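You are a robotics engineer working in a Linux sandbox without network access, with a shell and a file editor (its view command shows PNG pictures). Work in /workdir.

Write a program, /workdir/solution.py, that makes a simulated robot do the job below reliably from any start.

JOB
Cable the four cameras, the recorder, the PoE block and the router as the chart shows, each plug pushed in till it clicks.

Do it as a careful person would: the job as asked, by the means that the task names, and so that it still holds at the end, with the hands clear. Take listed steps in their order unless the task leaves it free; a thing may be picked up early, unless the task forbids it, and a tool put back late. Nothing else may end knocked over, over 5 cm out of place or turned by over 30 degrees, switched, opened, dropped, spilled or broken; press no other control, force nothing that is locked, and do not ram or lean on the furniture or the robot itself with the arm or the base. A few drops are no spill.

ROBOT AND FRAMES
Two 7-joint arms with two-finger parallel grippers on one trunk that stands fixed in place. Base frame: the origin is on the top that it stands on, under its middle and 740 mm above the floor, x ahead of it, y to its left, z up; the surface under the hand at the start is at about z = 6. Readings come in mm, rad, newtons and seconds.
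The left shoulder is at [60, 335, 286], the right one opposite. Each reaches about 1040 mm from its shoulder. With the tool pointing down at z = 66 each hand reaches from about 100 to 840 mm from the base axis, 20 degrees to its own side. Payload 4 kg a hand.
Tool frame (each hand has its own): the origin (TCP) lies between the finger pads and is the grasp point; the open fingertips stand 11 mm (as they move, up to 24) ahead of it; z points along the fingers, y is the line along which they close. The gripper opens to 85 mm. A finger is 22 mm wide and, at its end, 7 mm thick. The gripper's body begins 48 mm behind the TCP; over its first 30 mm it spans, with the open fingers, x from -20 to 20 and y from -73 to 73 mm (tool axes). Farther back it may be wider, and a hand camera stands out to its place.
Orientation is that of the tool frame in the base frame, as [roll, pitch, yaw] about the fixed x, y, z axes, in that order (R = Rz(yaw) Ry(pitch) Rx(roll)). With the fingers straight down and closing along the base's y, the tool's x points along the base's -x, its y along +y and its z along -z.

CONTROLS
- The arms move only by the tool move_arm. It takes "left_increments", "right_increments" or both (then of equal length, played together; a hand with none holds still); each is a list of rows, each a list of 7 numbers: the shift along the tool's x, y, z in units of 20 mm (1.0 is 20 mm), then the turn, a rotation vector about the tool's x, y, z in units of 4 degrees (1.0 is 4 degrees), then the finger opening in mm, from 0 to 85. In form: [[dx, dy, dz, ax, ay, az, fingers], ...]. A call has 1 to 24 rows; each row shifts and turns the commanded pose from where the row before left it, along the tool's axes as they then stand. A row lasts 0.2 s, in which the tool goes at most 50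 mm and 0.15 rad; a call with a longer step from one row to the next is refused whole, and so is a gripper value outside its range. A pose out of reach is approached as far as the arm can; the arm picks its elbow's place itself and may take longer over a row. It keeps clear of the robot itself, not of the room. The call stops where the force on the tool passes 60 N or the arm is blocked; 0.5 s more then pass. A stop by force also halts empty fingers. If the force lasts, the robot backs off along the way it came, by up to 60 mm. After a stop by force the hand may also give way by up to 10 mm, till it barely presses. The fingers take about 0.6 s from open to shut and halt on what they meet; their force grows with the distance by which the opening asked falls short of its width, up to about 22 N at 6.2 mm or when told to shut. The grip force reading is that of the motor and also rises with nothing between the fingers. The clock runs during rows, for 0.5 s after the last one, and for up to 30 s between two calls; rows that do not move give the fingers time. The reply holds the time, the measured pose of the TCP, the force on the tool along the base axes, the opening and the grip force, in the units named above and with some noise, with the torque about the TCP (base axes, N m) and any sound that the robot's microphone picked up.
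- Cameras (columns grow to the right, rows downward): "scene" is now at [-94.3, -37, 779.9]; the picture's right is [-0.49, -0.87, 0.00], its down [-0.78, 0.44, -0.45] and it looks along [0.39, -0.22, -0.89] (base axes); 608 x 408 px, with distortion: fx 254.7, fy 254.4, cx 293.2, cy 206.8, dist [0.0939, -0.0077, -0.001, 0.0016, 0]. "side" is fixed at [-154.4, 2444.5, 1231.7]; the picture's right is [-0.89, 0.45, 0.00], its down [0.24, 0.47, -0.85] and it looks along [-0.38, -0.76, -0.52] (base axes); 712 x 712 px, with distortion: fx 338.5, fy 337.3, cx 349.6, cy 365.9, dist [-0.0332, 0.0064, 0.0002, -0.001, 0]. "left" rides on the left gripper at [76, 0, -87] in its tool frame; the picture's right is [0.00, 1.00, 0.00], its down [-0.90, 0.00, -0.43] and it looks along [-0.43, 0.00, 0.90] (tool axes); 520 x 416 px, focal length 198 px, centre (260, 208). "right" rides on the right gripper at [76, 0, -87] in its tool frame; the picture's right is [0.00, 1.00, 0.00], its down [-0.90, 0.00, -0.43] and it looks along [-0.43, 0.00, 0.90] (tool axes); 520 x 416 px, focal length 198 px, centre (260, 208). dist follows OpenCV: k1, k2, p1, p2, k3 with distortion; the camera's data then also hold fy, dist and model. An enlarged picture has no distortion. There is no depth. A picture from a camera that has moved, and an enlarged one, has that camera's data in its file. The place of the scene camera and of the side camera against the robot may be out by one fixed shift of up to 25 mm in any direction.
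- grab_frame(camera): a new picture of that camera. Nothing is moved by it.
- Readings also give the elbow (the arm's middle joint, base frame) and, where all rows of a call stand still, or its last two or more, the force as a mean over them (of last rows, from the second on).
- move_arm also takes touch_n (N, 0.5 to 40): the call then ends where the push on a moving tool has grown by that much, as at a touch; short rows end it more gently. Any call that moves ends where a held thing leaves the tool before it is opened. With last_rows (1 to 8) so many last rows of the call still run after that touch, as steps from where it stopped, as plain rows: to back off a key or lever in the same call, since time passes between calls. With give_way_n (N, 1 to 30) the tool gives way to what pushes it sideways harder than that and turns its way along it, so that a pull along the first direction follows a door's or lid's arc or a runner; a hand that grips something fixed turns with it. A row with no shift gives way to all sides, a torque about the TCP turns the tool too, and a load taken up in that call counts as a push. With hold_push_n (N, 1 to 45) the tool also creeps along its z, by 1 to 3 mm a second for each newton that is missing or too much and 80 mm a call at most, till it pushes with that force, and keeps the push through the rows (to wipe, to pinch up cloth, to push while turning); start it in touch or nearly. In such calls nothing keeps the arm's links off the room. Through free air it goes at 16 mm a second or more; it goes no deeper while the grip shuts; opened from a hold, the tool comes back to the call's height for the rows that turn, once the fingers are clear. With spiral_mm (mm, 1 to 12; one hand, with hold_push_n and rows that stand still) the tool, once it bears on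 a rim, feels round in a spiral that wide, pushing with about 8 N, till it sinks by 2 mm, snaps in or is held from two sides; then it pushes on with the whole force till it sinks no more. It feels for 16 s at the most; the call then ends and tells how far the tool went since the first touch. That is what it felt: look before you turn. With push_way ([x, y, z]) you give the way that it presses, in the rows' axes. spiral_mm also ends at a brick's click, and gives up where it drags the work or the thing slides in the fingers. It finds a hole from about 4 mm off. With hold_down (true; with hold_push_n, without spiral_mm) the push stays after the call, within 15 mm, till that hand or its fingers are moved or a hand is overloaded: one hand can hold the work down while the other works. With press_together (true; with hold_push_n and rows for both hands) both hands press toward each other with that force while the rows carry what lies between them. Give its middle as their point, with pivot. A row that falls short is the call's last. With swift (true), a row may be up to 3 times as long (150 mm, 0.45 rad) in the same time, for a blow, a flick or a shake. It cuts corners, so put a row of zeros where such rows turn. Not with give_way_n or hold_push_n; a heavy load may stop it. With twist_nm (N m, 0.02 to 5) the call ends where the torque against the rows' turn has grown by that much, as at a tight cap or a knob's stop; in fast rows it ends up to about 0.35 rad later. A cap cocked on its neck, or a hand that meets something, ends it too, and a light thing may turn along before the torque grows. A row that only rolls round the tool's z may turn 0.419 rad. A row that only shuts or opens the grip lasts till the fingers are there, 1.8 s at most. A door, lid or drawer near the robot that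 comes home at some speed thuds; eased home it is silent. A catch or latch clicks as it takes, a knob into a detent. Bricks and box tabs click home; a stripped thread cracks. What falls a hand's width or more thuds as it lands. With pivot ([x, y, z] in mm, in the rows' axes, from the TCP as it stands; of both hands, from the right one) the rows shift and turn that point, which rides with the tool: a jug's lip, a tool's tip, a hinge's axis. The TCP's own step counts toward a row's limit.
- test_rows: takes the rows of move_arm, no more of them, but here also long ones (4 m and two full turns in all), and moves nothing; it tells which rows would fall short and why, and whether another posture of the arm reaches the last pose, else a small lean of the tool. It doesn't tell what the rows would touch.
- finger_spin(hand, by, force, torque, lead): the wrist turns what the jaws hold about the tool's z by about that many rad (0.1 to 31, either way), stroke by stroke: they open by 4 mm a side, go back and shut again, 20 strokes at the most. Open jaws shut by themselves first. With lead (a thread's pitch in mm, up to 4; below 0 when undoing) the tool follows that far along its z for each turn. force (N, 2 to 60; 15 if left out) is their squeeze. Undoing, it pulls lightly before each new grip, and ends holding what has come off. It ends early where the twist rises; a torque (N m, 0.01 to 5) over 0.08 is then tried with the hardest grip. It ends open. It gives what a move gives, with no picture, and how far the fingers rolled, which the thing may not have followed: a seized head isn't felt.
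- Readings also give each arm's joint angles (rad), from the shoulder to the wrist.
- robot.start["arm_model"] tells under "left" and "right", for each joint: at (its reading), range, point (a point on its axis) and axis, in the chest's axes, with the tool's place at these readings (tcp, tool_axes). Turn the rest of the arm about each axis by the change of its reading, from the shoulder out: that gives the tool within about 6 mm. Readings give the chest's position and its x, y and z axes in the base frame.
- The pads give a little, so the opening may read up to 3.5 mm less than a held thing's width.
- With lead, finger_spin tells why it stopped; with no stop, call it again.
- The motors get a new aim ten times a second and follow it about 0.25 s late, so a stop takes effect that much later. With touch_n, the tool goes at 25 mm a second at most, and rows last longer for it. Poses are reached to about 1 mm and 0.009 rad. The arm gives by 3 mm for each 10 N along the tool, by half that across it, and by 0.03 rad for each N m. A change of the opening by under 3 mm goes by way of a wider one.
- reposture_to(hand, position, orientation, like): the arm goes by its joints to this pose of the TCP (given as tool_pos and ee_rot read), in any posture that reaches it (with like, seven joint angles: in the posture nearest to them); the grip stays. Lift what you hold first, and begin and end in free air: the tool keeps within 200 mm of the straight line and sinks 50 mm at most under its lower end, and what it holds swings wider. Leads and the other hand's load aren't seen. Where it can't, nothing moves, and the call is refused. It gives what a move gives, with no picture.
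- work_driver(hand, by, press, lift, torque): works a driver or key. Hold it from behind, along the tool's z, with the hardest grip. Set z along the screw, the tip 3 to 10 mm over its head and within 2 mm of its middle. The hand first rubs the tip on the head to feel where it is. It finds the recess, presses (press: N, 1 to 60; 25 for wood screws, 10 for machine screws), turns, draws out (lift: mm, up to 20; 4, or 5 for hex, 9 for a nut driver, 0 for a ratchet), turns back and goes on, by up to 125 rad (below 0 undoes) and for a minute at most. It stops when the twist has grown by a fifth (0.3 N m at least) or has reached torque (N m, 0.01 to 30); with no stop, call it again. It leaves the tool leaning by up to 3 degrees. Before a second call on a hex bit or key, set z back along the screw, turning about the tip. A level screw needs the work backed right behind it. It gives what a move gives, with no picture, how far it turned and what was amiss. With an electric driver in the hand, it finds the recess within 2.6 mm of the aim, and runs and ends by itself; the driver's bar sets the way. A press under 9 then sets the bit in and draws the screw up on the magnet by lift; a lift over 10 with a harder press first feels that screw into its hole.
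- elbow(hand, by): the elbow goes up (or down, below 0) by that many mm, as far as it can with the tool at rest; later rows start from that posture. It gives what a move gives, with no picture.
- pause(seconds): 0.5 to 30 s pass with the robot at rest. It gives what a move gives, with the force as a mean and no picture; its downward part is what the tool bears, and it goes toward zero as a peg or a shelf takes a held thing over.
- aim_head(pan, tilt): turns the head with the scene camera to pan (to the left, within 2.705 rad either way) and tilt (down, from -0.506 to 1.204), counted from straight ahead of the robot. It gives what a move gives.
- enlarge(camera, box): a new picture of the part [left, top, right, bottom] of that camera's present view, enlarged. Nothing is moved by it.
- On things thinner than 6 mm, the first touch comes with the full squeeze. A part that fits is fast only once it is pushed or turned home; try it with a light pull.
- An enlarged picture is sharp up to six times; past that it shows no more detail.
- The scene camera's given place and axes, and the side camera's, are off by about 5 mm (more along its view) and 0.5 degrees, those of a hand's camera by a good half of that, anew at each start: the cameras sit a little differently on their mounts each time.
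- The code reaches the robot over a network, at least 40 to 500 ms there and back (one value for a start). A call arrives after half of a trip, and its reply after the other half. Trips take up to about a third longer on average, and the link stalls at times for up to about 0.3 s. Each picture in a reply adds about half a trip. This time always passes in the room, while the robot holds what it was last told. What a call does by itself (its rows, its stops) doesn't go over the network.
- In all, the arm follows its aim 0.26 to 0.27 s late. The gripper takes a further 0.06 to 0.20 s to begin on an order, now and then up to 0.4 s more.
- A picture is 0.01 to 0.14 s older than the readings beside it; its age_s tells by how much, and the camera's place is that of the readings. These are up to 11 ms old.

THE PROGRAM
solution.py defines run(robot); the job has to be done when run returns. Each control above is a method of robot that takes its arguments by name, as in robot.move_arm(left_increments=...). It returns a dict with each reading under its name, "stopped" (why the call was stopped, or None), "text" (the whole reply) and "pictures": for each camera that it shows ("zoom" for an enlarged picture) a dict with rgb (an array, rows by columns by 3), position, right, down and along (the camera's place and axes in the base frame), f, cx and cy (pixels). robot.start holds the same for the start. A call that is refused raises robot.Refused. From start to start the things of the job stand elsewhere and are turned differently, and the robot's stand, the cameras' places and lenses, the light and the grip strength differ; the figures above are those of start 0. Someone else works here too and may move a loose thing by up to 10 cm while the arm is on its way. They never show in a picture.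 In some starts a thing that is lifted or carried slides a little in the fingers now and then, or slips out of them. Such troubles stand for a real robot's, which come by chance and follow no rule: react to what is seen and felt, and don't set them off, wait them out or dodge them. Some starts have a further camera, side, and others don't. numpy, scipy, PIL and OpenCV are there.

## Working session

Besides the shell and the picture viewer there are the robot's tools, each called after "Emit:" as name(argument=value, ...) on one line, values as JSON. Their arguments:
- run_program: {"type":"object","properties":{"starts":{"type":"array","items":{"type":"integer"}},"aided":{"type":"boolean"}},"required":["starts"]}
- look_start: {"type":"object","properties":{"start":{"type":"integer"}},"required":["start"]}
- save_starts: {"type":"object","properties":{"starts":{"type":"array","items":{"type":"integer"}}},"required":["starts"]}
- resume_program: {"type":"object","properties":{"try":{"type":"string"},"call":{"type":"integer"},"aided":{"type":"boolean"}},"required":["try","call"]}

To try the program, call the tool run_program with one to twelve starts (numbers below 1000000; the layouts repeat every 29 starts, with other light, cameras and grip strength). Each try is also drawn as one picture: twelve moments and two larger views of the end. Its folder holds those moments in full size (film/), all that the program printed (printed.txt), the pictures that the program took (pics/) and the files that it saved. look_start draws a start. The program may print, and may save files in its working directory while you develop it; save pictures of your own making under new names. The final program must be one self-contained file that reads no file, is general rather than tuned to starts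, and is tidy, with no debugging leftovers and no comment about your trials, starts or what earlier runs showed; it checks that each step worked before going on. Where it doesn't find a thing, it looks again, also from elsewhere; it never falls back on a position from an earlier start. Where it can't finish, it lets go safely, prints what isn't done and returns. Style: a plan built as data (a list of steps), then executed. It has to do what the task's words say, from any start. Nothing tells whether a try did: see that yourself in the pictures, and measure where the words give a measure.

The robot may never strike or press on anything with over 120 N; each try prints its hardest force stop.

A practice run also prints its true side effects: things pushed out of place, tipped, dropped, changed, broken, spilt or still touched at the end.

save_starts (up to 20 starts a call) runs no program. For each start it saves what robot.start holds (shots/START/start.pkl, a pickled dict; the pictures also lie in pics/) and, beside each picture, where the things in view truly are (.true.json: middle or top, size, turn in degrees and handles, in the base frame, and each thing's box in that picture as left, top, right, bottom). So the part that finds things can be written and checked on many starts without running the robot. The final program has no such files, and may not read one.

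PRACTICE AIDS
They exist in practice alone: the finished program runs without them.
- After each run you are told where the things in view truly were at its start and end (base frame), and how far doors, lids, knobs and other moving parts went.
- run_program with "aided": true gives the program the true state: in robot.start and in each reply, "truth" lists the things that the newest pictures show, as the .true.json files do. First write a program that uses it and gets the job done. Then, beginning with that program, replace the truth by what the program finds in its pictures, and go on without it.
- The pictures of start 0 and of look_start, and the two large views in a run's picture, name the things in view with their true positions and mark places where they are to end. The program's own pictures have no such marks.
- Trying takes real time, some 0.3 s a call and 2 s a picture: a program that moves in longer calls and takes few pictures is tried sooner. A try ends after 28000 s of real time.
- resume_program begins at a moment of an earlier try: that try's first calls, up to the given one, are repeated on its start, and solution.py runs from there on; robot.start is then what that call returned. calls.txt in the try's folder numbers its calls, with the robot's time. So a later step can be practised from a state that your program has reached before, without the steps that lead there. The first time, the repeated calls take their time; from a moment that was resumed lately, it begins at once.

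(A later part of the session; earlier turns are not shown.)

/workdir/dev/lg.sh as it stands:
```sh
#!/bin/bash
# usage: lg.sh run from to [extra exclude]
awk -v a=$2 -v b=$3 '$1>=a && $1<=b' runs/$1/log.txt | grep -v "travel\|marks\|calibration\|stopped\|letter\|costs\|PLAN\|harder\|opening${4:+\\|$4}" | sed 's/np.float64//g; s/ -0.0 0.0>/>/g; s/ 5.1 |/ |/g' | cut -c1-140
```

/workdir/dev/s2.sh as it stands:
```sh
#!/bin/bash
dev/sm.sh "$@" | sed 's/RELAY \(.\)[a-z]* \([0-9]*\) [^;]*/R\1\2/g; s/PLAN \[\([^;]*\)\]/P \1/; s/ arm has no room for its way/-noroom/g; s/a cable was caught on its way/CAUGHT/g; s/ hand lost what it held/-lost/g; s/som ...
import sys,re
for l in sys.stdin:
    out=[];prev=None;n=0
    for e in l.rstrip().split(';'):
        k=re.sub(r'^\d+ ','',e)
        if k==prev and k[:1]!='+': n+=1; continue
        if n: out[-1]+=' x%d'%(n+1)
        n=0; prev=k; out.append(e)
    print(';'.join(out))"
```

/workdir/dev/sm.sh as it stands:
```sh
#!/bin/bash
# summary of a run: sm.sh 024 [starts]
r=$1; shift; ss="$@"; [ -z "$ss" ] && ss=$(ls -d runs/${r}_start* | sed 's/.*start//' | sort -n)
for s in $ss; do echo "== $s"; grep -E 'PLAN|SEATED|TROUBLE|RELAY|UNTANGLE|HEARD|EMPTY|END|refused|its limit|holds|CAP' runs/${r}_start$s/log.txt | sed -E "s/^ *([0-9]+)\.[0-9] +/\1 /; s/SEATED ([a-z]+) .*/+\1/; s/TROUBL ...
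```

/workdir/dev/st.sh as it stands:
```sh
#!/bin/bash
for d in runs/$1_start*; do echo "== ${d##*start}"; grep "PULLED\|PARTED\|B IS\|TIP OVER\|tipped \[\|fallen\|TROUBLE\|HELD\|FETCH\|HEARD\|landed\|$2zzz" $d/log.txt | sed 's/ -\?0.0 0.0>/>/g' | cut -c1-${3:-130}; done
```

Emit:
run_program(starts=[91,100,130,133,106,110,84,97,90,99,60,63])

```text
start 91: the program ran to its end; ended at 1853 s after 838 calls; force stops 0; side effects: rig orange plug a is still touched; picture: runs/043_start91/film.png
truly, at the start (base frame, mm): white patch lead middle [198.0, -84.0, 5.0]; first white patch plug middle [265.0, -7.0, 5.0], turned -67.0 degrees; second white patch plug middle [301.0, -70.0, 5.0], turned -58.0 degrees; red patch lead middle [267.0, -213.0, 3.0]; first red patch plug middle [372.0, -193.0, 5.0], turned -105.0 degrees; second red patch plug middle [349.0, -282.0, 5.0], turned -105.0 degrees; orange patch lead middle [149.0, 90.0, 3.0]; first orange patch plug middle [249.0, 125.0, 5.0], turned -97.0 degrees; second orange patch plug middle [239.0, 34.0, 5.0], turned -96.0 degrees; black patch lead middle [202.0, -536.0, 3.0]; first black patch plug middle [278.0, -461.0, 5.0], turned -71.0 degrees; second black patch plug middle [308.0, -548.0, 5.0], turned -71.0 degrees; purple patch lead middle [267.0, -84.0, 3.0]; first purple patch plug middle [352.0, -18.0, 5.0], turned -78.0 degrees; second purple patch plug middle [369.0, -110.0, 5.0], turned -77.0 degrees; pink patch lead middle [223.0, -410.0, 3.0]
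truly, at the end (base frame, mm): white patch lead middle [321.0, 105.0, 9.0]; first white patch plug middle [405.0, 207.0, 14.0], turned -90.0 degrees; second white patch plug middle [405.0, 3.0, 16.0], turned -90.0 degrees; red patch lead middle [320.0, 13.0, 34.0]; first red patch plug middle [422.0, 73.0, 18.0], turned -80.0 degrees; second red patch plug middle [405.0, -29.0, 16.0], turned -90.0 degrees; orange patch lead middle [275.0, -32.0, 40.0]; first orange patch plug middle [259.0, -27.0, 77.0], turned -88.0 degrees; second orange patch plug middle [405.0, -61.0, 16.0], turned -90.0 degrees; black patch lead middle [309.0, -193.0, 10.0]; first black patch plug middle [405.0, -157.0, 16.0], turned -90.0 degrees; second black patch plug middle [405.0, -229.0, 16.0], turned -90.0 degrees; purple patch lead middle [310.0, -312.0, 9.0]; first purple patch plug middle [405.0, -261.0, 16.0], turned -90.0 degrees; second purple patch plug middle [405.0, -363.0, 16.0], turned -90.0 degrees; pink patch lead middle [311.0, -464.0, 9.0]

start 100: the program ran to its end; ended at 1725 s after 730 calls; force stops 0; side effects: none; picture: runs/043_start100/film.png
truly, at the start (base frame, mm): white patch lead middle [121.0, 55.0, 3.0]; first white patch plug middle [210.0, 114.0, 5.0], turned -82.0 degrees; second white patch plug middle [223.0, 23.0, 5.0], turned -82.0 degrees; red patch lead middle [208.0, -147.0, 3.0]; first red patch plug middle [304.0, -100.0, 5.0], turned -90.0 degrees; second red patch plug middle [304.0, -192.0, 5.0], turned -90.0 degrees; orange patch lead middle [146.0, 220.0, 3.0]; first orange patch plug middle [250.0, 241.0, 5.0], turned -104.0 degrees; second orange patch plug middle [228.0, 152.0, 5.0], turned -104.0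 degrees; black patch lead middle [213.0, -331.0, 3.0]; first black patch plug middle [319.0, -344.0, 5.0], turned -123.0 degrees; second black patch plug middle [269.0, -421.0, 5.0], turned -122.0 degrees; purple patch lead middle [209.0, -99.0, 6.0]; first purple patch plug middle [303.0, -51.0, 5.0], turned -89.0 degrees; second purple patch plug middle [305.0, -143.0, 5.0], turned -89.0 degrees; pink patch lead middle [140.0, -200.0, 5.0]
truly, at the end (base frame, mm): white patch lead middle [271.0, 206.0, 9.0]; first white patch plug middle [355.0, 307.0, 14.0], turned -90.0 degrees; second white patch plug middle [355.0, 103.0, 16.0], turned -90.0 degrees; red patch lead middle [272.0, 126.0, 12.0]; first red patch plug middle [380.0, 177.0, 10.0], turned -89.0 degrees; second red patch plug middle [355.0, 71.0, 16.0], turned -90.0 degrees; orange patch lead middle [277.0, 118.0, 7.0]; first orange patch plug middle [380.0, 202.0, 9.0], turned -78.0 degrees; second orange patch plug middle [355.0, 39.0, 16.0], turned -90.0 degrees; black patch lead middle [259.0, -93.0, 10.0]; first black patch plug middle [355.0, -57.0, 16.0], turned -90.0 degrees; second black patch plug middle [355.0, -129.0, 16.0], turned -90.0 degrees; purple patch lead middle [260.0, -212.0, 11.0]; first purple patch plug middle [355.0, -161.0, 16.0], turned -90.0 degrees; second purple patch plug middle [355.0, -263.0, 16.0], turned -90.0 degrees; pink patch lead middle [261.0, -364.0, 9.0]
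all plugs are in

start 130: the program ran to its end; ended at 1229 s after 564 calls; force stops 0; side effects: none; picture: runs/043_start130/film.png
truly, at the start (base frame, mm): white patch lead middle [201.0, 116.0, 3.0]; first white patch plug middle [307.0, 128.0, 5.0], turned -109.0 degrees; second white patch plug middle [277.0, 41.0, 5.0], turned -109.0 degrees; red patch lead middle [222.0, -237.0, 4.0]; first red patch plug middle [287.0, -150.0, 5.0], turned -61.0 degrees; second red patch plug middle [326.0, -231.0, 5.0], turned -61.0 degrees; orange patch lead middle [263.0, 286.0, 3.0]; first orange patch plug middle [358.0, 335.0, 5.0], turned -88.0 degrees; second orange patch plug middle [361.0, 243.0, 5.0], turned -88.0 degrees; black patch lead middle [180.0, -392.0, 3.0]; first black patch plug middle [285.0, -408.0, 5.0], turned -124.0 degrees; second black patch plug middle [234.0, -484.0, 5.0], turned -124.0 degrees; purple patch lead middle [245.0, -14.0, 3.0]; first purple patch plug middle [349.0, 24.0, 5.0], turned -99.0 degrees; second purple patch plug middle [334.0, -67.0, 5.0], turned -99.0 degrees; pink patch lead middle [244.0, -315.0, 6.0]
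truly, at the end (base frame, mm): white patch lead middle [321.0, 156.0, 8.0]; first white patch plug middle [405.0, 257.0, 14.0], turned -90.0 degrees; second white patch plug middle [405.0, 53.0, 16.0], turned -90.0 degrees; red patch lead middle [329.0, 78.0, 12.0]; first red patch plug middle [442.0, 119.0, 12.0], turned -91.0 degrees; second red patch plug middle [405.0, 21.0, 16.0], turned -90.0 degrees; orange patch lead middle [322.0, 51.0, 10.0]; first orange patch plug middle [423.0, 134.0, 11.0], turned -76.0 degrees; second orange patch plug middle [405.0, -11.0, 16.0], turned -90.0 degrees; black patch lead middle [310.0, -152.0, 19.0]; first black patch plug middle [405.0, -107.0, 16.0], turned -90.0 degrees; second black patch plug middle [405.0, -179.0, 16.0], turned -90.0 degrees; purple patch lead middle [310.0, -263.0, 22.0]; first purple patch plug middle [405.0, -211.0, 16.0], turned -90.0 degrees; second purple patch plug middle [405.0, -313.0, 16.0], turned -90.0 degrees; pink patch lead middle [311.0, -413.0, 13.0]
all plugs are in

start 133: the program ran to its end; ended at 1851 s after 975 calls; force stops 0; side effects: none; picture: runs/043_start133/film.png
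truly, at the start (base frame, mm): white patch lead middle [149.0, 10.0, 5.0]; first white patch plug middle [255.0, -3.0, 5.0], turned -123.0 degrees; second white patch plug middle [203.0, -82.0, 5.0], turned -124.0 degrees; red patch lead middle [198.0, -241.0, 3.0]; first red patch plug middle [293.0, -194.0, 5.0], turned -89.0 degrees; second red patch plug middle [295.0, -286.0, 5.0], turned -89.0 degrees; orange patch lead middle [159.0, 219.0, 3.0]; first orange patch plug middle [265.0, 231.0, 5.0], turned -109.0 degrees; second orange patch plug middle [235.0, 144.0, 5.0], turned -109.0 degrees; black patch lead middle [104.0, -451.0, 3.0]; first black patch plug middle [198.0, -400.0, 5.0], turned -87.0 degrees; purple patch lead middle [186.0, -83.0, 3.0]; first purple patch plug middle [289.0, -54.0, 5.0], turned -100.0 degrees; second purple patch plug middle [273.0, -144.0, 5.0], turned -100.0 degrees; pink patch lead middle [166.0, -408.0, 5.0]; first pink patch plug middle [243.0, -333.0, 5.0], turned -71.0 degrees
truly, at the end (base frame, mm): white patch lead middle [271.0, 106.0, 9.0]; first white patch plug middle [355.0, 207.0, 14.0], turned -90.0 degrees; second white patch plug middle [355.0, 3.0, 16.0], turned -90.0 degrees; red patch lead middle [213.0, -31.0, 9.0]; first red patch plug middle [217.0, 58.0, 6.0], turned -58.0 degrees; second red patch plug middle [355.0, -29.0, 16.0], turned -90.0 degrees; orange patch lead middle [279.0, 7.0, 7.0]; first orange patch plug middle [387.0, 84.0, 10.0], turned -77.0 degrees; second orange patch plug middle [355.0, -61.0, 16.0], turned -90.0 degrees; black patch lead middle [259.0, -193.0, 10.0]; first black patch plug middle [355.0, -157.0, 16.0], turned -90.0 degrees; second black patch plug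 middle [355.0, -229.0, 16.0], turned -90.0 degrees; purple patch lead middle [260.0, -312.0, 12.0]; first purple patch plug middle [355.0, -261.0, 16.0], turned -90.0 degrees; second purple patch plug middle [355.0, -363.0, 16.0], turned -90.0 degrees; pink patch lead middle [139.0, -411.0, 3.0]

start 106: the program ran to its end; ended at 1039 s after 475 calls; force stops 0; side effects: none; picture: runs/043_start106/film.png
truly, at the start (base frame, mm): white patch lead middle [186.0, 155.0, 3.0]; first white patch plug middle [292.0, 156.0, 5.0], turned -115.0 degrees; second white patch plug middle [254.0, 72.0, 5.0], turned -115.0 degrees; red patch lead middle [236.0, -76.0, 5.0]; first red patch plug middle [334.0, -28.0, 5.0], turned -89.0 degrees; second red patch plug middle [331.0, -124.0, 5.0], turned -91.0 degrees; orange patch lead middle [183.0, 315.0, 3.0]; first orange patch plug middle [278.0, 362.0, 5.0], turned -89.0 degrees; second orange patch plug middle [280.0, 270.0, 5.0], turned -89.0 degrees; black patch lead middle [199.0, -258.0, 5.0]; first black patch plug middle [301.0, -220.0, 5.0], turned -96.0 degrees; second black patch plug middle [287.0, -320.0, 5.0], turned -99.0 degrees; purple patch lead middle [262.0, -17.0, 3.0]; first purple patch plug middle [363.0, 17.0, 5.0], turned -97.0 degrees; second purple patch plug middle [352.0, -74.0, 5.0], turned -97.0 degrees; pink patch lead middle [264.0, -208.0, 3.0]
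truly, at the end (base frame, mm): white patch lead middle [321.0, 255.0, 9.0]; first white patch plug middle [405.0, 357.0, 14.0], turned -90.0 degrees; second white patch plug middle [405.0, 153.0, 16.0], turned -90.0 degrees; red patch lead middle [323.0, 190.0, 10.0]; first red patch plug middle [428.0, 247.0, 9.0], turned -94.0 degrees; second red patch plug middle [405.0, 121.0, 16.0], turned -90.0 degrees; orange patch lead middle [320.0, 151.0, 7.0]; first orange patch plug middle [424.0, 218.0, 10.0], turned -83.0 degrees; second orange patch plug middle [405.0, 89.0, 16.0], turned -90.0 degrees; black patch lead middle [309.0, -43.0, 10.0]; first black patch plug middle [405.0, -7.0, 16.0], turned -90.0 degrees; second black patch plug middle [405.0, -79.0, 16.0], turned -90.0 degrees; purple patch lead middle [310.0, -162.0, 9.0]; first purple patch plug middle [405.0, -111.0, 16.0], turned -90.0 degrees; second purple patch plug middle [405.0, -213.0, 16.0], turned -90.0 degrees; pink patch lead middle [311.0, -314.0, 9.0]
all plugs are in

start 110: the program ran to its end; ended at 1103 s after 501 calls; force stops 0; side effects: none; picture: runs/043_start110/film.png
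truly, at the start (base frame, mm): white patch lead middle [203.0, 107.0, 3.0]; first white patch plug middle [298.0, 155.0, 5.0], turned -89.0 degrees; second white patch plug middle [300.0, 63.0, 5.0], turned -89.0 degrees; red patch lead middle [189.0, -78.0, 3.0]; first red patch plug middle [286.0, -34.0, 5.0], turned -91.0 degrees; second red patch plug middle [284.0, -126.0, 5.0], turned -91.0 degrees; orange patch lead middle [219.0, 356.0, 3.0]; first orange patch plug middle [316.0, 400.0, 5.0], turned -91.0 degrees; second orange patch plug middle [314.0, 308.0, 5.0], turned -91.0 degrees; black patch lead middle [209.0, -391.0, 3.0]; first black patch plug middle [292.0, -324.0, 5.0], turned -77.0 degrees; second black patch plug middle [313.0, -413.0, 5.0], turned -77.0 degrees; purple patch lead middle [220.0, 49.0, 5.0]; first purple patch plug middle [312.0, 104.0, 5.0], turned -85.0 degrees; second purple patch plug middle [318.0, 12.0, 5.0], turned -84.0 degrees; pink patch lead middle [172.0, -184.0, 3.0]
truly, at the end (base frame, mm): white patch lead middle [321.0, 255.0, 9.0]; first white patch plug middle [405.0, 357.0, 14.0], turned -90.0 degrees; second white patch plug middle [405.0, 153.0, 16.0], turned -90.0 degrees; red patch lead middle [322.0, 189.0, 10.0]; first red patch plug middle [427.0, 250.0, 10.0], turned -89.0 degrees; second red patch plug middle [405.0, 121.0, 16.0], turned -90.0 degrees; orange patch lead middle [317.0, 151.0, 7.0]; first orange patch plug middle [418.0, 216.0, 10.0], turned -84.0 degrees; second orange patch plug middle [405.0, 89.0, 16.0], turned -90.0 degrees; black patch lead middle [309.0, -43.0, 10.0]; purple patch lead middle [310.0, -162.0, 9.0]; first purple patch plug middle [405.0, -111.0, 16.0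], turned -90.0 degrees; second purple patch plug middle [405.0, -213.0, 16.0], turned -90.0 degrees; pink patch lead middle [311.0, -314.0, 9.0]; first pink patch plug middle [405.0, -251.0, 16.0], turned -90.0 degrees; second pink patch plug middle [405.0, -377.0, 14.0], turned -90.0 degrees
all plugs are in

start 84: the program ran to its end; ended at 1459 s after 548 calls; force stops 0; side effects: none; picture: runs/043_start84/film.png
truly, at the start (base frame, mm): white patch lead middle [273.0, -9.0, 3.0]; first white patch plug middle [371.0, 33.0, 5.0], turned -92.0 degrees; second white patch plug middle [367.0, -59.0, 5.0], turned -92.0 degrees; red patch lead middle [202.0, -150.0, 5.0]; first red patch plug middle [304.0, -119.0, 5.0], turned -99.0 degrees; second red patch plug middle [290.0, -210.0, 5.0], turned -99.0 degrees; orange patch lead middle [293.0, 268.0, 3.0]; first orange patch plug middle [398.0, 287.0, 5.0], turned -105.0 degrees; second orange patch plug middle [374.0, 199.0, 5.0], turned -105.0 degrees; black patch lead middle [191.0, -385.0, 3.0]; first black patch plug middle [296.0, -406.0, 5.0], turned -127.0 degrees; second black patch plug middle [241.0, -480.0, 5.0], turned -127.0 degrees; purple patch lead middle [218.0, 31.0, 5.0]; first purple patch plug middle [309.0, 87.0, 5.0], turned -84.0 degrees; second purple patch plug middle [319.0, -3.0, 5.0], turned -83.0 degrees; pink patch lead middle [225.0, -194.0, 3.0]
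truly, at the end (base frame, mm): white patch lead middle [321.0, 155.0, 9.0]; first white patch plug middle [405.0, 257.0, 14.0], turned -90.0 degrees; second white patch plug middle [405.0, 53.0, 16.0], turned -90.0 degrees; red patch lead middle [319.0, 88.0, 12.0]; first red patch plug middle [420.0, 158.0, 12.0], turned -83.0 degrees; second red patch plug middle [405.0, 21.0, 16.0], turned -90.0 degrees; orange patch lead middle [309.0, 43.0, 7.0]; first orange patch plug middle [404.0, 108.0, 9.0], turned -84.0 degrees; second orange patch plug middle [405.0, -11.0, 16.0], turned -90.0 degrees; black patch lead middle [309.0, -143.0, 10.0]; first black patch plug middle [405.0, -107.0, 16.0], turned -90.0 degrees; second black patch plug middle [405.0, -179.0, 16.0], turned -90.0 degrees; purple patch lead middle [310.0, -262.0, 9.0]; first purple patch plug middle [405.0, -211.0, 16.0], turned -90.0 degrees; second purple patch plug middle [405.0, -313.0, 16.0], turned -90.0 degrees; pink patch lead middle [311.0, -414.0, 9.0]
all plugs are in

start 97: the program ran to its end; ended at 1285 s after 511 calls; force stops 0; side effects: none; picture: runs/043_start97/film.png
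truly, at the start (base frame, mm): white patch lead middle [188.0, 105.0, 3.0]; first white patch plug middle [290.0, 136.0, 5.0], turned -99.0 degrees; second white patch plug middle [276.0, 45.0, 5.0], turned -99.0 degrees; red patch lead middle [110.0, -111.0, 5.0]; first red patch plug middle [204.0, -60.0, 5.0], turned -87.0 degrees; second red patch plug middle [208.0, -153.0, 5.0], turned -88.0 degrees; orange patch lead middle [161.0, 206.0, 3.0]; first orange patch plug middle [226.0, 290.0, 5.0], turned -64.0 degrees; second orange patch plug middle [267.0, 208.0, 5.0], turned -64.0 degrees; black patch lead middle [170.0, -457.0, 3.0]; first black patch plug middle [276.0, -443.0, 5.0], turned -108.0 degrees; second black patch plug middle [247.0, -531.0, 5.0], turned -108.0 degrees; purple patch lead middle [156.0, -39.0, 3.0]; first purple patch plug middle [258.0, -6.0, 5.0], turned -97.0 degrees; second purple patch plug middle [245.0, -97.0, 5.0], turned -97.0 degrees; pink patch lead middle [200.0, -237.0, 3.0]
truly, at the end (base frame, mm): white patch lead middle [271.0, 155.0, 9.0]; first white patch plug middle [355.0, 257.0, 14.0], turned -90.0 degrees; second white patch plug middle [355.0, 53.0, 16.0], turned -90.0 degrees; red patch lead middle [266.0, 86.0, 11.0]; first red patch plug middle [365.0, 158.0, 11.0], turned -81.0 degrees; second red patch plug middle [355.0, 21.0, 16.0], turned -90.0 degrees; orange patch lead middle [272.0, 50.0, 7.0]; first orange patch plug middle [377.0, 114.0, 9.0], turned -81.0 degrees; second orange patch plug middle [355.0, -11.0, 16.0], turned -90.0 degrees; black patch lead middle [259.0, -143.0, 10.0]; first black patch plug middle [355.0, -107.0, 16.0], turned -90.0 degrees; second black patch plug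 middle [355.0, -179.0, 16.0], turned -90.0 degrees; purple patch lead middle [260.0, -262.0, 9.0]; first purple patch plug middle [355.0, -211.0, 16.0], turned -90.0 degrees; second purple patch plug middle [355.0, -313.0, 16.0], turned -90.0 degrees; pink patch lead middle [261.0, -414.0, 9.0]
all plugs are in

start 90: the program ran to its end; ended at 1119 s after 494 calls; force stops 0; side effects: none; picture: runs/043_start90/film.png
truly, at the start (base frame, mm): white patch lead middle [233.0, -32.0, 3.0]; first white patch plug middle [315.0, 36.0, 5.0], turned -76.0 degrees; second white patch plug middle [337.0, -53.0, 5.0], turned -76.0 degrees; red patch lead middle [154.0, -125.0, 7.0]; first red patch plug middle [227.0, -50.0, 7.0], turned -71.0 degrees; second red patch plug middle [261.0, -133.0, 5.0], turned -70.0 degrees; orange patch lead middle [228.0, 108.0, 3.0]; first orange patch plug middle [311.0, 174.0, 5.0], turned -77.0 degrees; second orange patch plug middle [331.0, 84.0, 5.0], turned -77.0 degrees; black patch lead middle [245.0, -395.0, 3.0]; first black patch plug middle [351.0, -407.0, 5.0], turned -122.0 degrees; second black patch plug middle [302.0, -485.0, 5.0], turned -122.0 degrees; purple patch lead middle [237.0, -57.0, 5.0]; first purple patch plug middle [341.0, -16.0, 5.0], turned -94.0 degrees; second purple patch plug middle [322.0, -128.0, 5.0], turned -104.0 degrees; pink patch lead middle [269.0, -260.0, 3.0]
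truly, at the end (base frame, mm): white patch lead middle [321.0, 155.0, 9.0]; first white patch plug middle [405.0, 257.0, 14.0], turned -90.0 degrees; second white patch plug middle [405.0, 53.0, 16.0], turned -90.0 degrees; red patch lead middle [323.0, 89.0, 10.0]; first red patch plug middle [429.0, 147.0, 9.0], turned -91.0 degrees; second red patch plug middle [405.0, 21.0, 16.0], turned -90.0 degrees; orange patch lead middle [320.0, 45.0, 7.0]; first orange patch plug middle [425.0, 95.0, 9.0], turned -90.0 degrees; second orange patch plug middle [405.0, -11.0, 16.0], turned -90.0 degrees; black patch lead middle [309.0, -143.0, 10.0]; first black patch plug middle [405.0, -107.0, 16.0], turned -90.0 degrees; second black patch plug middle [405.0, -179.0, 16.0], turned -90.0 degrees; purple patch lead middle [310.0, -262.0, 10.0]; first purple patch plug middle [405.0, -211.0, 16.0], turned -90.0 degrees; second purple patch plug middle [405.0, -313.0, 16.0], turned -90.0 degrees; pink patch lead middle [311.0, -414.0, 8.0]
all plugs are in

start 99: the program ran to its end; ended at 1314 s after 542 calls; force stops 0; side effects: none; picture: runs/043_start99/film.png
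truly, at the start (base frame, mm): white patch lead middle [236.0, 122.0, 3.0]; first white patch plug middle [348.0, 143.0, 5.0], turned -113.0 degrees; second white patch plug middle [311.0, 58.0, 5.0], turned -113.0 degrees; red patch lead middle [148.0, -76.0, 5.0]; first red patch plug middle [250.0, -45.0, 5.0], turned -98.0 degrees; second red patch plug middle [235.0, -136.0, 5.0], turned -98.0 degrees; orange patch lead middle [170.0, 202.0, 3.0]; first orange patch plug middle [259.0, 262.0, 5.0], turned -82.0 degrees; second orange patch plug middle [272.0, 171.0, 5.0], turned -81.0 degrees; black patch lead middle [160.0, -441.0, 3.0]; first black patch plug middle [261.0, -407.0, 5.0], turned -97.0 degrees; second black patch plug middle [250.0, -498.0, 5.0], turned -97.0 degrees; purple patch lead middle [205.0, -56.0, 3.0]; first purple patch plug middle [291.0, 5.0, 5.0], turned -81.0 degrees; second purple patch plug middle [307.0, -86.0, 5.0], turned -81.0 degrees; pink patch lead middle [175.0, -198.0, 3.0]
truly, at the end (base frame, mm): white patch lead middle [272.0, 148.0, 9.0]; first white patch plug middle [355.0, 257.0, 14.0], turned -90.0 degrees; second white patch plug middle [355.0, 53.0, 16.0], turned -90.0 degrees; red patch lead middle [272.0, 88.0, 10.0]; first red patch plug middle [376.0, 159.0, 9.0], turned -81.0 degrees; second red patch plug middle [355.0, 21.0, 16.0], turned -90.0 degrees; orange patch lead middle [272.0, 49.0, 9.0]; first orange patch plug middle [377.0, 107.0, 9.0], turned -88.0 degrees; second orange patch plug middle [355.0, -11.0, 16.0], turned -90.0 degrees; black patch lead middle [259.0, -143.0, 10.0]; first black patch plug middle [355.0, -107.0, 16.0], turned -90.0 degrees; second black patch plug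 middle [355.0, -179.0, 16.0], turned -90.0 degrees; purple patch lead middle [260.0, -262.0, 9.0]; first purple patch plug middle [355.0, -211.0, 16.0], turned -90.0 degrees; second purple patch plug middle [355.0, -313.0, 16.0], turned -90.0 degrees; pink patch lead middle [261.0, -414.0, 9.0]
all plugs are in

start 60: the program ran to its end; ended at 1291 s after 603 calls; force stops 0; side effects: none; picture: runs/043_start60/film.png
truly, at the start (base frame, mm): white patch lead middle [255.0, 98.0, 5.0]; first white patch plug middle [356.0, 143.0, 5.0], turned -91.0 degrees; second white patch plug middle [345.0, 38.0, 8.0], turned -97.0 degrees; red patch lead middle [202.0, -191.0, 3.0]; first red patch plug middle [297.0, -143.0, 5.0], turned -89.0 degrees; second red patch plug middle [299.0, -235.0, 5.0], turned -89.0 degrees; orange patch lead middle [220.0, 286.0, 3.0]; first orange patch plug middle [325.0, 268.0, 5.0], turned -125.0 degrees; second orange patch plug middle [272.0, 192.0, 5.0], turned -125.0 degrees; black patch lead middle [181.0, -443.0, 3.0]; first black patch plug middle [284.0, -415.0, 5.0], turned -101.0 degrees; second black patch plug middle [267.0, -506.0, 5.0], turned -100.0 degrees; purple patch lead middle [225.0, 9.0, 5.0]; first purple patch plug middle [326.0, -3.0, 5.0], turned -125.0 degrees; second purple patch plug middle [286.0, -81.0, 5.0], turned -122.0 degrees; pink patch lead middle [242.0, -324.0, 3.0]
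truly, at the end (base frame, mm): white patch lead middle [347.0, 154.0, 17.0]; first white patch plug middle [405.0, 257.0, 14.0], turned -90.0 degrees; second white patch plug middle [405.0, 53.0, 16.0], turned -90.0 degrees; red patch lead middle [323.0, 90.0, 11.0]; first red patch plug middle [429.0, 150.0, 11.0], turned -91.0 degrees; second red patch plug middle [405.0, 21.0, 16.0], turned -90.0 degrees; orange patch lead middle [317.0, 44.0, 8.0]; first orange patch plug middle [419.0, 100.0, 9.0], turned -88.0 degrees; second orange patch plug middle [405.0, -11.0, 16.0], turned -90.0 degrees; black patch lead middle [309.0, -143.0, 10.0]; first black patch plug middle [405.0, -107.0, 16.0], turned -90.0 degrees; second black patch plug middle [405.0, -179.0, 16.0], turned -90.0 degrees; purple patch lead middle [310.0, -261.0, 9.0]; first purple patch plug middle [405.0, -211.0, 16.0], turned -90.0 degrees; second purple patch plug middle [405.0, -313.0, 16.0], turned -90.0 degrees; pink patch lead middle [311.0, -414.0, 9.0]
all plugs are in

start 63: the program ran to its end; ended at 1123 s after 528 calls; force stops 0; side effects: none; picture: runs/043_start63/film.png
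truly, at the start (base frame, mm): white patch lead middle [113.0, 5.0, 4.0]; first white patch plug middle [209.0, -68.0, 9.0], turned -151.0 degrees; second white patch plug middle [70.0, -102.0, 5.0], turned -175.0 degrees; red patch lead middle [119.0, -171.0, 3.0]; first red patch plug middle [212.0, -151.0, 5.0], turned -103.0 degrees; second red patch plug middle [215.0, -194.0, 5.0], turned -79.0 degrees; orange patch lead middle [264.0, 86.0, 3.0]; first orange patch plug middle [364.0, 124.0, 5.0], turned -95.0 degrees; second orange patch plug middle [357.0, 33.0, 5.0], turned -95.0 degrees; black patch lead middle [150.0, -450.0, 3.0]; first black patch plug middle [225.0, -375.0, 5.0], turned -71.0 degrees; second black patch plug middle [256.0, -462.0, 5.0], turned -71.0 degrees; purple patch lead middle [253.0, -51.0, 3.0]; first purple patch plug middle [360.0, -38.0, 5.0], turned -108.0 degrees; second purple patch plug middle [329.0, -125.0, 5.0], turned -108.0 degrees; pink patch lead middle [255.0, -263.0, 3.0]
truly, at the end (base frame, mm): white patch lead middle [321.0, 105.0, 9.0]; first white patch plug middle [405.0, 207.0, 14.0], turned -90.0 degrees; second white patch plug middle [405.0, 3.0, 16.0], turned -90.0 degrees; red patch lead middle [318.0, 37.0, 10.0]; first red patch plug middle [418.0, 104.0, 10.0], turned -86.0 degrees; second red patch plug middle [405.0, -29.0, 16.0], turned -90.0 degrees; orange patch lead middle [321.0, 2.0, 7.0]; first orange patch plug middle [426.0, 53.0, 9.0], turned -94.0 degrees; second orange patch plug middle [405.0, -61.0, 16.0], turned -90.0 degrees; black patch lead middle [309.0, -193.0, 10.0]; first black patch plug middle [405.0, -157.0, 16.0], turned -90.0 degrees; second black patch plug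 middle [405.0, -229.0, 16.0], turned -90.0 degrees; purple patch lead middle [310.0, -312.0, 9.0]; first purple patch plug middle [405.0, -261.0, 16.0], turned -90.0 degrees; second purple patch plug middle [405.0, -363.0, 16.0], turned -90.0 degrees; pink patch lead middle [311.0, -464.0, 9.0]
all plugs are in
```

```bash
cd /workdir; dev/s2.sh 043 | sed 's/[0-9]* +[a-z]*;//g' | cut -c1-1300
```

```text
== 60
116 P orange 4.0 white 3.6 red 5.4 purple 1.0 black 0.0 pink 1.0;296 ! CAUGHT;676 ! inway;688 Rr5;1291 END [];
== 63
108 P purple 0.0 orange 0.0 white 0.0 red 5.5 black 0.0 pink 4.0;1122 END [];
== 84
136 P purple 0.0 orange 0.0 white 1.0 red 10.6 black 0.0 pink 4.0;737 Rr13 x2;1459 END [];
== 90
123 P purple 4.1 orange 0.0 white 1.0 red 5.4 black 0.0 pink 7.8;1118 END [];
== 91
125 P white 0.0 orange 4.0 red 5.4 purple 4.0 black 0.0 pink 1.0;311 ! orange-sitsbad;331 Rr13 x3;772 ! cable of camera B is caught;1364 ! badshut;1428 ! inway;1445 ! hand has no room at cable of camera C x5;1487 Rr5;1502 ! inway;1674 ! plug did not click;1773 ! hand cannot get at C;1816 ! left-lost;1853 CAP;
== 97
125 P orange 4.6 white 1.8 red 5.4 pink 0.0 purple 1.0 black 4.0;1284 END [];
== 99
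126 P white 0.0 orange 5.4 red 5.4 pink 0.0 purple 1.3 black 7.5;1313 END [];
== 100
123 P orange 0.0 white 1.0 red 5.5 purple 1.1 black 0.0 pink 7.3;273 HEARD thud;673 ! badshut;709 ! inway;794 ! left-lost;815 ! badshut;1269 ! left-noroom x4;1408 Rr5;1555 ! pink-sitsbad;1724 END [];
== 106
110 P orange 0.0 white 2.2 red 5.6 purple 0.0 black 1.8 pink 1.0;1038 END [];
== 110
115 P orange 0.0 white 3.7 red 5.4 purple 1.0 black 0.0 pink 1.0;1102 END [];
== 130
124 P white 0.0 orange 9.0 red 10.4 purple 4.0 black 0.1 pink 1.0;252 Rl13;427 HEARD thud;1067 ! pink-sitsbad;1228 END [];
== 133
122 P orange 0.0 white 1.0 red 5.4 purple 1.0 black 0.0 pink 1.0;324 ! cable of camera C is caught;362 HEARD thud;362 ! left-lost x2;759 ! inway x2;847 ! badshut;896 ! left-lost;1020 ! hand cannot get at B x2;1095 ! badshut;1204 ! hand cannot get at B x3;1470 ! badshut x2;1651 Rr13;1850 CAP;
```

```bash
cd /workdir && dev/lg.sh 043_start91 255 640 'steered\|entry\|repost\|#.*survey\|poke\|take \|LEEWAY' | cut -c1-150 | head -70
```

```text
 263.1 #24 held_white
 263.1 held white <0.4 -0.1 0.0 | -1.2 0.8 0.2> 0.56 0.84 front 3.0
 275.2 #25 held_white
 275.2 held white <-0.5 -0.1 -0.1 | -0.5 0.4 -0.5> 0.7 0.89 front 3.48
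 285.3 SEATED white camera A
 285.3 ADVANCE orange ['camera C', 'recorder PoE 3'] call 134
 295.8 plugs orange [(0.63, <-175.6 30.5 4.9 | -4.8>), (0.61, <-165.5 121.3 4.9 | -6.9>)]
 295.8 pick 4.0 recorder PoE 3 <-175.6 30.5 4.9 | -4.8> boot ('right', 0)
 299.9 #27 above_orange
 302.5 #28 behind_orange
 302.5 inspect orange <-175.3 30.4 3.7 | -6.3 -0.0 0.4> 0.74 0.54 0.68
 311.8 #29 held_orange
 311.8 held orange <-2.9 -0.3 -3.8 | -0.2 -7.7 0.3> 0.66 0.92 front 9.41
 311.8 TROUBLE the orange plug does not sit well in the fingers
 323.4 ADVANCE orange ['camera C', 'recorder PoE 3'] call 153
 325.7 plugs orange [(0.66, <-165.6 121.4 4.9 | -7.2>), (0.65, <-176.3 29.0 4.9 | -5.6>)]
 325.7 pick 7.24 camera C <-165.6 121.4 4.9 | -7.2> boot None
 329.4 #31 above_orange
 331.9 #32 behind_orange
 331.9 inspect orange <-165.3 121.7 3.6 | -6.8 -0.2 -0.2> 0.75 0.56 0.7
 331.9 RELAY right 13 0.0 to <-56.0 52.5 4.9 | 0.0> camera C
 386.9 ADVANCE orange ['camera C', 'recorder PoE 3'] call 172
 392.9 plugs orange [(0.68, <-67.4 -70.4 4.9 | -15.7>), (0.65, <-55.6 51.4 4.9 | -1.4>)]
 392.9 pick 6.0 camera C <-55.6 51.4 4.9 | -1.4> boot None
 396.5 #34 above_orange
 399.0 #35 behind_orange
 399.0 inspect orange <-55.2 51.7 3.8 | -1.1 4.6 -0.4> 0.73 0.53 0.67
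 399.0 RELAY right 13 0.0 to <-164.1 148.5 4.9 | -0.0> camera C
 450.0 ADVANCE orange ['camera C', 'recorder PoE 3'] call 192
 452.8 plugs orange [(0.65, <-176.3 28.2 4.9 | -13.3>), (0.64, <-163.7 147.7 4.9 | -1.4>)]
 452.8 pick 6.25 camera C <-163.7 147.7 4.9 | -1.4> boot None
 472.4 #37 above_orange
 474.9 #38 behind_orange
 474.9 inspect orange <-163.9 148.6 4.2 | -1.2 -0.7 -0.0> 0.75 0.54 0.71
 474.9 RELAY right 13 0.0 to <-56.0 52.5 4.9 | -0.0> camera C
 548.4 ADVANCE orange ['camera C', 'recorder PoE 3'] call 231
 553.2 plugs orange [(0.67, <-70.6 -70.7 4.9 | -16.6>), (0.65, <-56.5 50.3 4.9 | -1.3>)]
 553.2 pick 8.0 recorder PoE 3 <-70.6 -70.7 4.9 | -16.6> boot ('right', 0)
 557.4 #40 above_orange
 559.9 #41 behind_orange
 559.9 inspect orange <-70.0 -70.7 3.3 | -17.0 2.9 -0.2> 0.75 0.59 0.7
 569.0 #42 held_orange
 569.0 held orange <-0.6 -0.1 0.1 | -0.5 3.5 -0.2> 0.72 0.98 front 4.86
 604.8 #43 held_orange
 604.8 held orange <-0.2 -0.8 0.1 | -0.2 -0.1 -0.2> 0.76 0.98 front 5.02
 623.4 SEATED orange recorder PoE 3
 623.4 ADVANCE red ['camera B', 'recorder PoE 2'] call 257
 625.9 plugs red [(0.64, <-43.2 -196.4 4.9 | -14.9>)]
 632.8 plugs red [(0.68, <-66.6 -285.4 4.9 | -14.5>), (0.66, <-43.0 -196.7 4.9 | -15.1>)]
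 632.8 pick 2.63 recorder PoE 2 <-66.6 -285.4 4.9 | -14.5> boot ('right', 0)
 636.5 #46 above_red
 639.2 #47 behind_red
 639.2 inspect red <-66.1 -285.5 3.9 | -15.0 0.1 -0.0> 0.74 0.56 0.69
```

```bash
cd /workdir && for s in 91 133 100 130; do echo == $s; grep "PULLED\|fallen\|TROUBLE\|FETCH\|HEARD\|landed\|socket near\|gripped as\|SEATED.*camera [BC]" runs/043_start$s/log.txt | sed 's/ -\?0.0 0.0>/>/g; s/\.[0-9]\b//g' | cut -c1-100; done
```

```text
== 91
 311 TROUBLE the orange plug does not sit well in the fingers
 750 socket near <101 86 9 | 2 0 -1> 0.79 lean 10
 750 gripped as False <101 86 8 | 2>
 772 TROUBLE the cable of camera B is caught
 796 socket near <91 116 7 | -24 0 -2> 0.77 lean 10
 796 gripped as False <91 116 8 | -24>
 813 PULLED True
 819 landed <9 107 10 | 0 -0 0> [0, -0, 0]
 898 SEATED red camera B
1364 TROUBLE the fingers did not shut on the thing as they should
1423 socket near <149 112 10 | 42 1 -13> 0.75 lean 38
1423 gripped as True <149 112 10 | 42>
1428 TROUBLE something lay in the fingers' way
1445 TROUBLE the hand has no room at the cable of camera C
1449 TROUBLE the hand has no room at the cable of camera C
1452 TROUBLE the hand has no room at the cable of camera C
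1455 TROUBLE the hand has no room at the cable of camera C
1455 TROUBLE the hand has no room at the cable of camera C
1502 TROUBLE something lay in the fingers' way
1556 socket near <149 111 12 | 39 1 -16> 0.75 lean 38
1556 gripped as True <149 111 10 | 39>
1576 PULLED True
1583 landed <18 110 11 | 0 -0 -0> [0, -0, -0]
1674 TROUBLE the plug did not click
1698 FETCH <95 128 10 | -36> <73 111 12 | 0> 0
1724 FETCH <95 128 10 | -36> <73 111 12 | 0> 0
1747 FETCH <96 128 10 | -36> <73 111 12 | 0> 0
1773 TROUBLE the hand cannot get at the socket of camera C
1776 FETCH <96 129 10 | -34> <73 111 12 | 0> 0
1801 FETCH <95 128 10 | -36> <73 111 12 | 0> 0
1816 TROUBLE the left hand lost what it held
1825 FETCH <95 128 10 | -36> <73 111 12 | 0> 0
1849 FETCH <96 129 10 | -34> <73 111 12 | 0> 0
== 133
 272 socket near <146 87 8 | 10 0 0> 0 lean 20
 272 gripped as False <146 87 8 | 10>
 314 PULLED False
 324 TROUBLE the cable of camera C is caught
 344 socket near <67 65 12 | 13 -17 -24> 0.81 lean 10
 344 gripped as True <66 65 15 | 13 -0 -18>
 362    HEARD thud
 362 TROUBLE the left hand lost what it held
 374 socket near <73 59 14 | 26 -16 -20> 0 lean 10
 374 gripped as True <72 58 17 | 26 0 -14>
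 384 TROUBLE the left hand lost what it held
 397 socket near <72 57 14 | 17 -14 -15> 0.78 lean 10
 397 gripped as True <71 57 17 | 17 -0 -9>
 412 PULLED True
 415 landed <10 68 28 | -0 0 -0> [1, 0, 0]
 421 landed <11 86 19 | 0 -0 -0> [-0, -0, -0]
 427 landed <14 105 9 | -0 0 -0> [1, 0, 0]
 488 fallen <27 57 8 | 18> 10 0
 505 SEATED orange camera C
 745 fallen <27 56 8 | 18> 15 20
 745 FETCH <67 69 10 | 18 -0 -25> <123 117 12 | 0 -0 20> 0
 759 TROUBLE something lay in the fingers' way
 773 fallen <28 52 8 | 20> 8 2
 773 FETCH <68 67 10 | 20 -0 5> <128 81 12 | -0 -0 -35> 20
 799 FETCH <108 60 10 | 2> <69 87 12 | -0> 0
 815 TROUBLE something lay in the fingers' way
 831 FETCH <101 67 10 | 14> <77 57 12 | -0> 0
 847 TROUBLE the fingers did not shut on the thing as they should
 864 socket near <54 66 11 | 0 -1 56> 0.72 lean 10
 864 FETCH <100 66 10 | -2 -0 10> <131 69 12 | -0 -0 -40> 20
 896 TROUBLE the left hand lost what it held
 915 socket near <53 68 11 | -1 -0 55> 0.72 lean 10
 915 FETCH <99 66 10 | -4 -0 10> <131 69 12 | -0 -0 -40> 20
 950 FETCH <112 54 10 | 16 -0 -10> <75 63 12 | -0 -0 -10> 0
 975 fallen <61 35 8 | 16> 111 0
 975 FETCH <102 47 10 | 16 -0 -15> <131 69 12 | -0 -0 -40> 20
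1020 socket near <45 75 12 | -5 -0 59> 0.69 lean 10
1020 TROUBLE the hand cannot get at the socket of camera B
1020 TROUBLE the hand cannot get at the socket of camera B
1083 socket near <45 74 11 | -5 -0 59> 0.69 lean 10
1083 FETCH <90 69 10 | -10 -0 15> <131 69 12 | -0 -0 -40> 20
1095 TROUBLE the fingers did not shut on the thing as they should
1114 socket near <45 74 12 | -4 -0 55> 0.75 lean 10
1114 FETCH <90 70 10 | -8 -0 15> <131 69 12 | -0 -0 -40> 20
1145 FETCH <97 61 10 | -2> <75 63 12 | -0> 0
1171 fallen <60 37 8 | 14> 131 0
1171 FETCH <100 47 10 | 14 -0 -15> <131 69 12 | -0 -0 -40> 20
1204 TROUBLE the hand cannot get at the socket of camera B
1206 FETCH <105 59 10 | -2> <75 63 12 | -0> 0
1231 FETCH <98 51 10 | 18 -0 -10> <75 63 12 | -0 -0 -10> 0
1256 fallen <64 37 8 | 12> 140 0
1256 FETCH <105 46 10 | 12 -0 -15> <131 69 12 | -0 -0 -40> 20
1300 TROUBLE the hand cannot get at the socket of camera B
1308 FETCH <96 59 10 | 10> <75 63 12 | -0> 0
1333 FETCH <90 64 10 | 6> <75 63 12 | -0> 0
1358 fallen <56 38 8 | 12> 87 0
1358 FETCH <97 46 10 | 12 -0 -15> <131 69 12 | -0 -0 -40> 20
1405 socket near <48 77 13 | -8 -0 59> 0 lean 10
1405 TROUBLE the hand cannot get at the socket of camera B
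1423 socket near <48 77 12 | -8 -0 59> 0 lean 10
1423 FETCH <94 70 10 | -12 -0 20> <131 69 12 | -0 -0 -40> 20
1461 FETCH <100 60 10 | 0> <75 63 12 | -0> 0
1470 TROUBLE the fingers did not shut on the thing as they should
1470 TROUBLE the fingers did not shut on the thing as they should
== 100
 263 socket near <146 88 9 | -0 1 0> 0.76 lean 10
 263 gripped as False <146 88 8 | -0>
 273    HEARD thud
 282 PULLED True
 290 landed <12 86 8 | 0 -0 -0> [-1, -0, 0]
 369 SEATED orange camera C
 656 FETCH <92 59 10 | 17 -0 -10> <65 123 12 | -0> 20
 673 TROUBLE the fingers did not shut on the thing as they should
 690 FETCH <91 54 10 | 25 -0 -10> <79 51 12 | -0 -0 -10> 0
 709 TROUBLE something lay in the fingers' way
 719 FETCH <90 55 10 | 27 -0 -10> <65 117 12 | -0> 20
 752 FETCH <85 61 10 | 23> <65 123 12 | -0> 20
 779 FETCH <82 67 10 | 21> <77 57 12 | -0> 0
 794 TROUBLE the left hand lost what it held
 805 FETCH <83 66 10 | 21> <77 57 12 | -0> 0
 815 TROUBLE the fingers did not shut on the thing as they should
 833 socket near <34 68 12 | 8 1 24> 0.79 lean 10
 833 gripped as True <35 68 11 | 8 -0 6>
 854 landed <9 117 29 | 0 -0 -0> [0, -0, 0]
 863 landed <22 56 10 | 0 -0 0> [3, 1, -0]
 931 SEATED red camera B
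1269 TROUBLE the left arm has no room for its way
1302 TROUBLE the left arm has no room for its way
1340 TROUBLE the left arm has no room for its way
1376 TROUBLE the left arm has no room for its way
1555 TROUBLE the pink plug does not sit well in the fingers
== 130
 414 socket near <140 87 10 | 12 2 0> 0 lean 20
 414 gripped as False <140 88 8 | 12>
 427    HEARD thud
 431 PULLED True
 435 landed <10 69 18 | 0 -0 -0> [-0, -0, 0]
 441 landed <12 85 18 | -0 -0 -0> [0, -0, 1]
 447 landed <14 105 8 | -0 -0 -0> [1, -0, 0]
 511 SEATED orange camera C
 647 socket near <60 70 9 | 4 1 1> 0.81 lean 10
 647 gripped as False <60 70 8 | 4>
 660 landed <10 116 26 | 0 0 0> [1, -0, 1]
 668 landed <21 57 8 | 0 -0 0> [3, 2, 0]
 722 SEATED red camera B
1067 TROUBLE the pink plug does not sit well in the fingers
```

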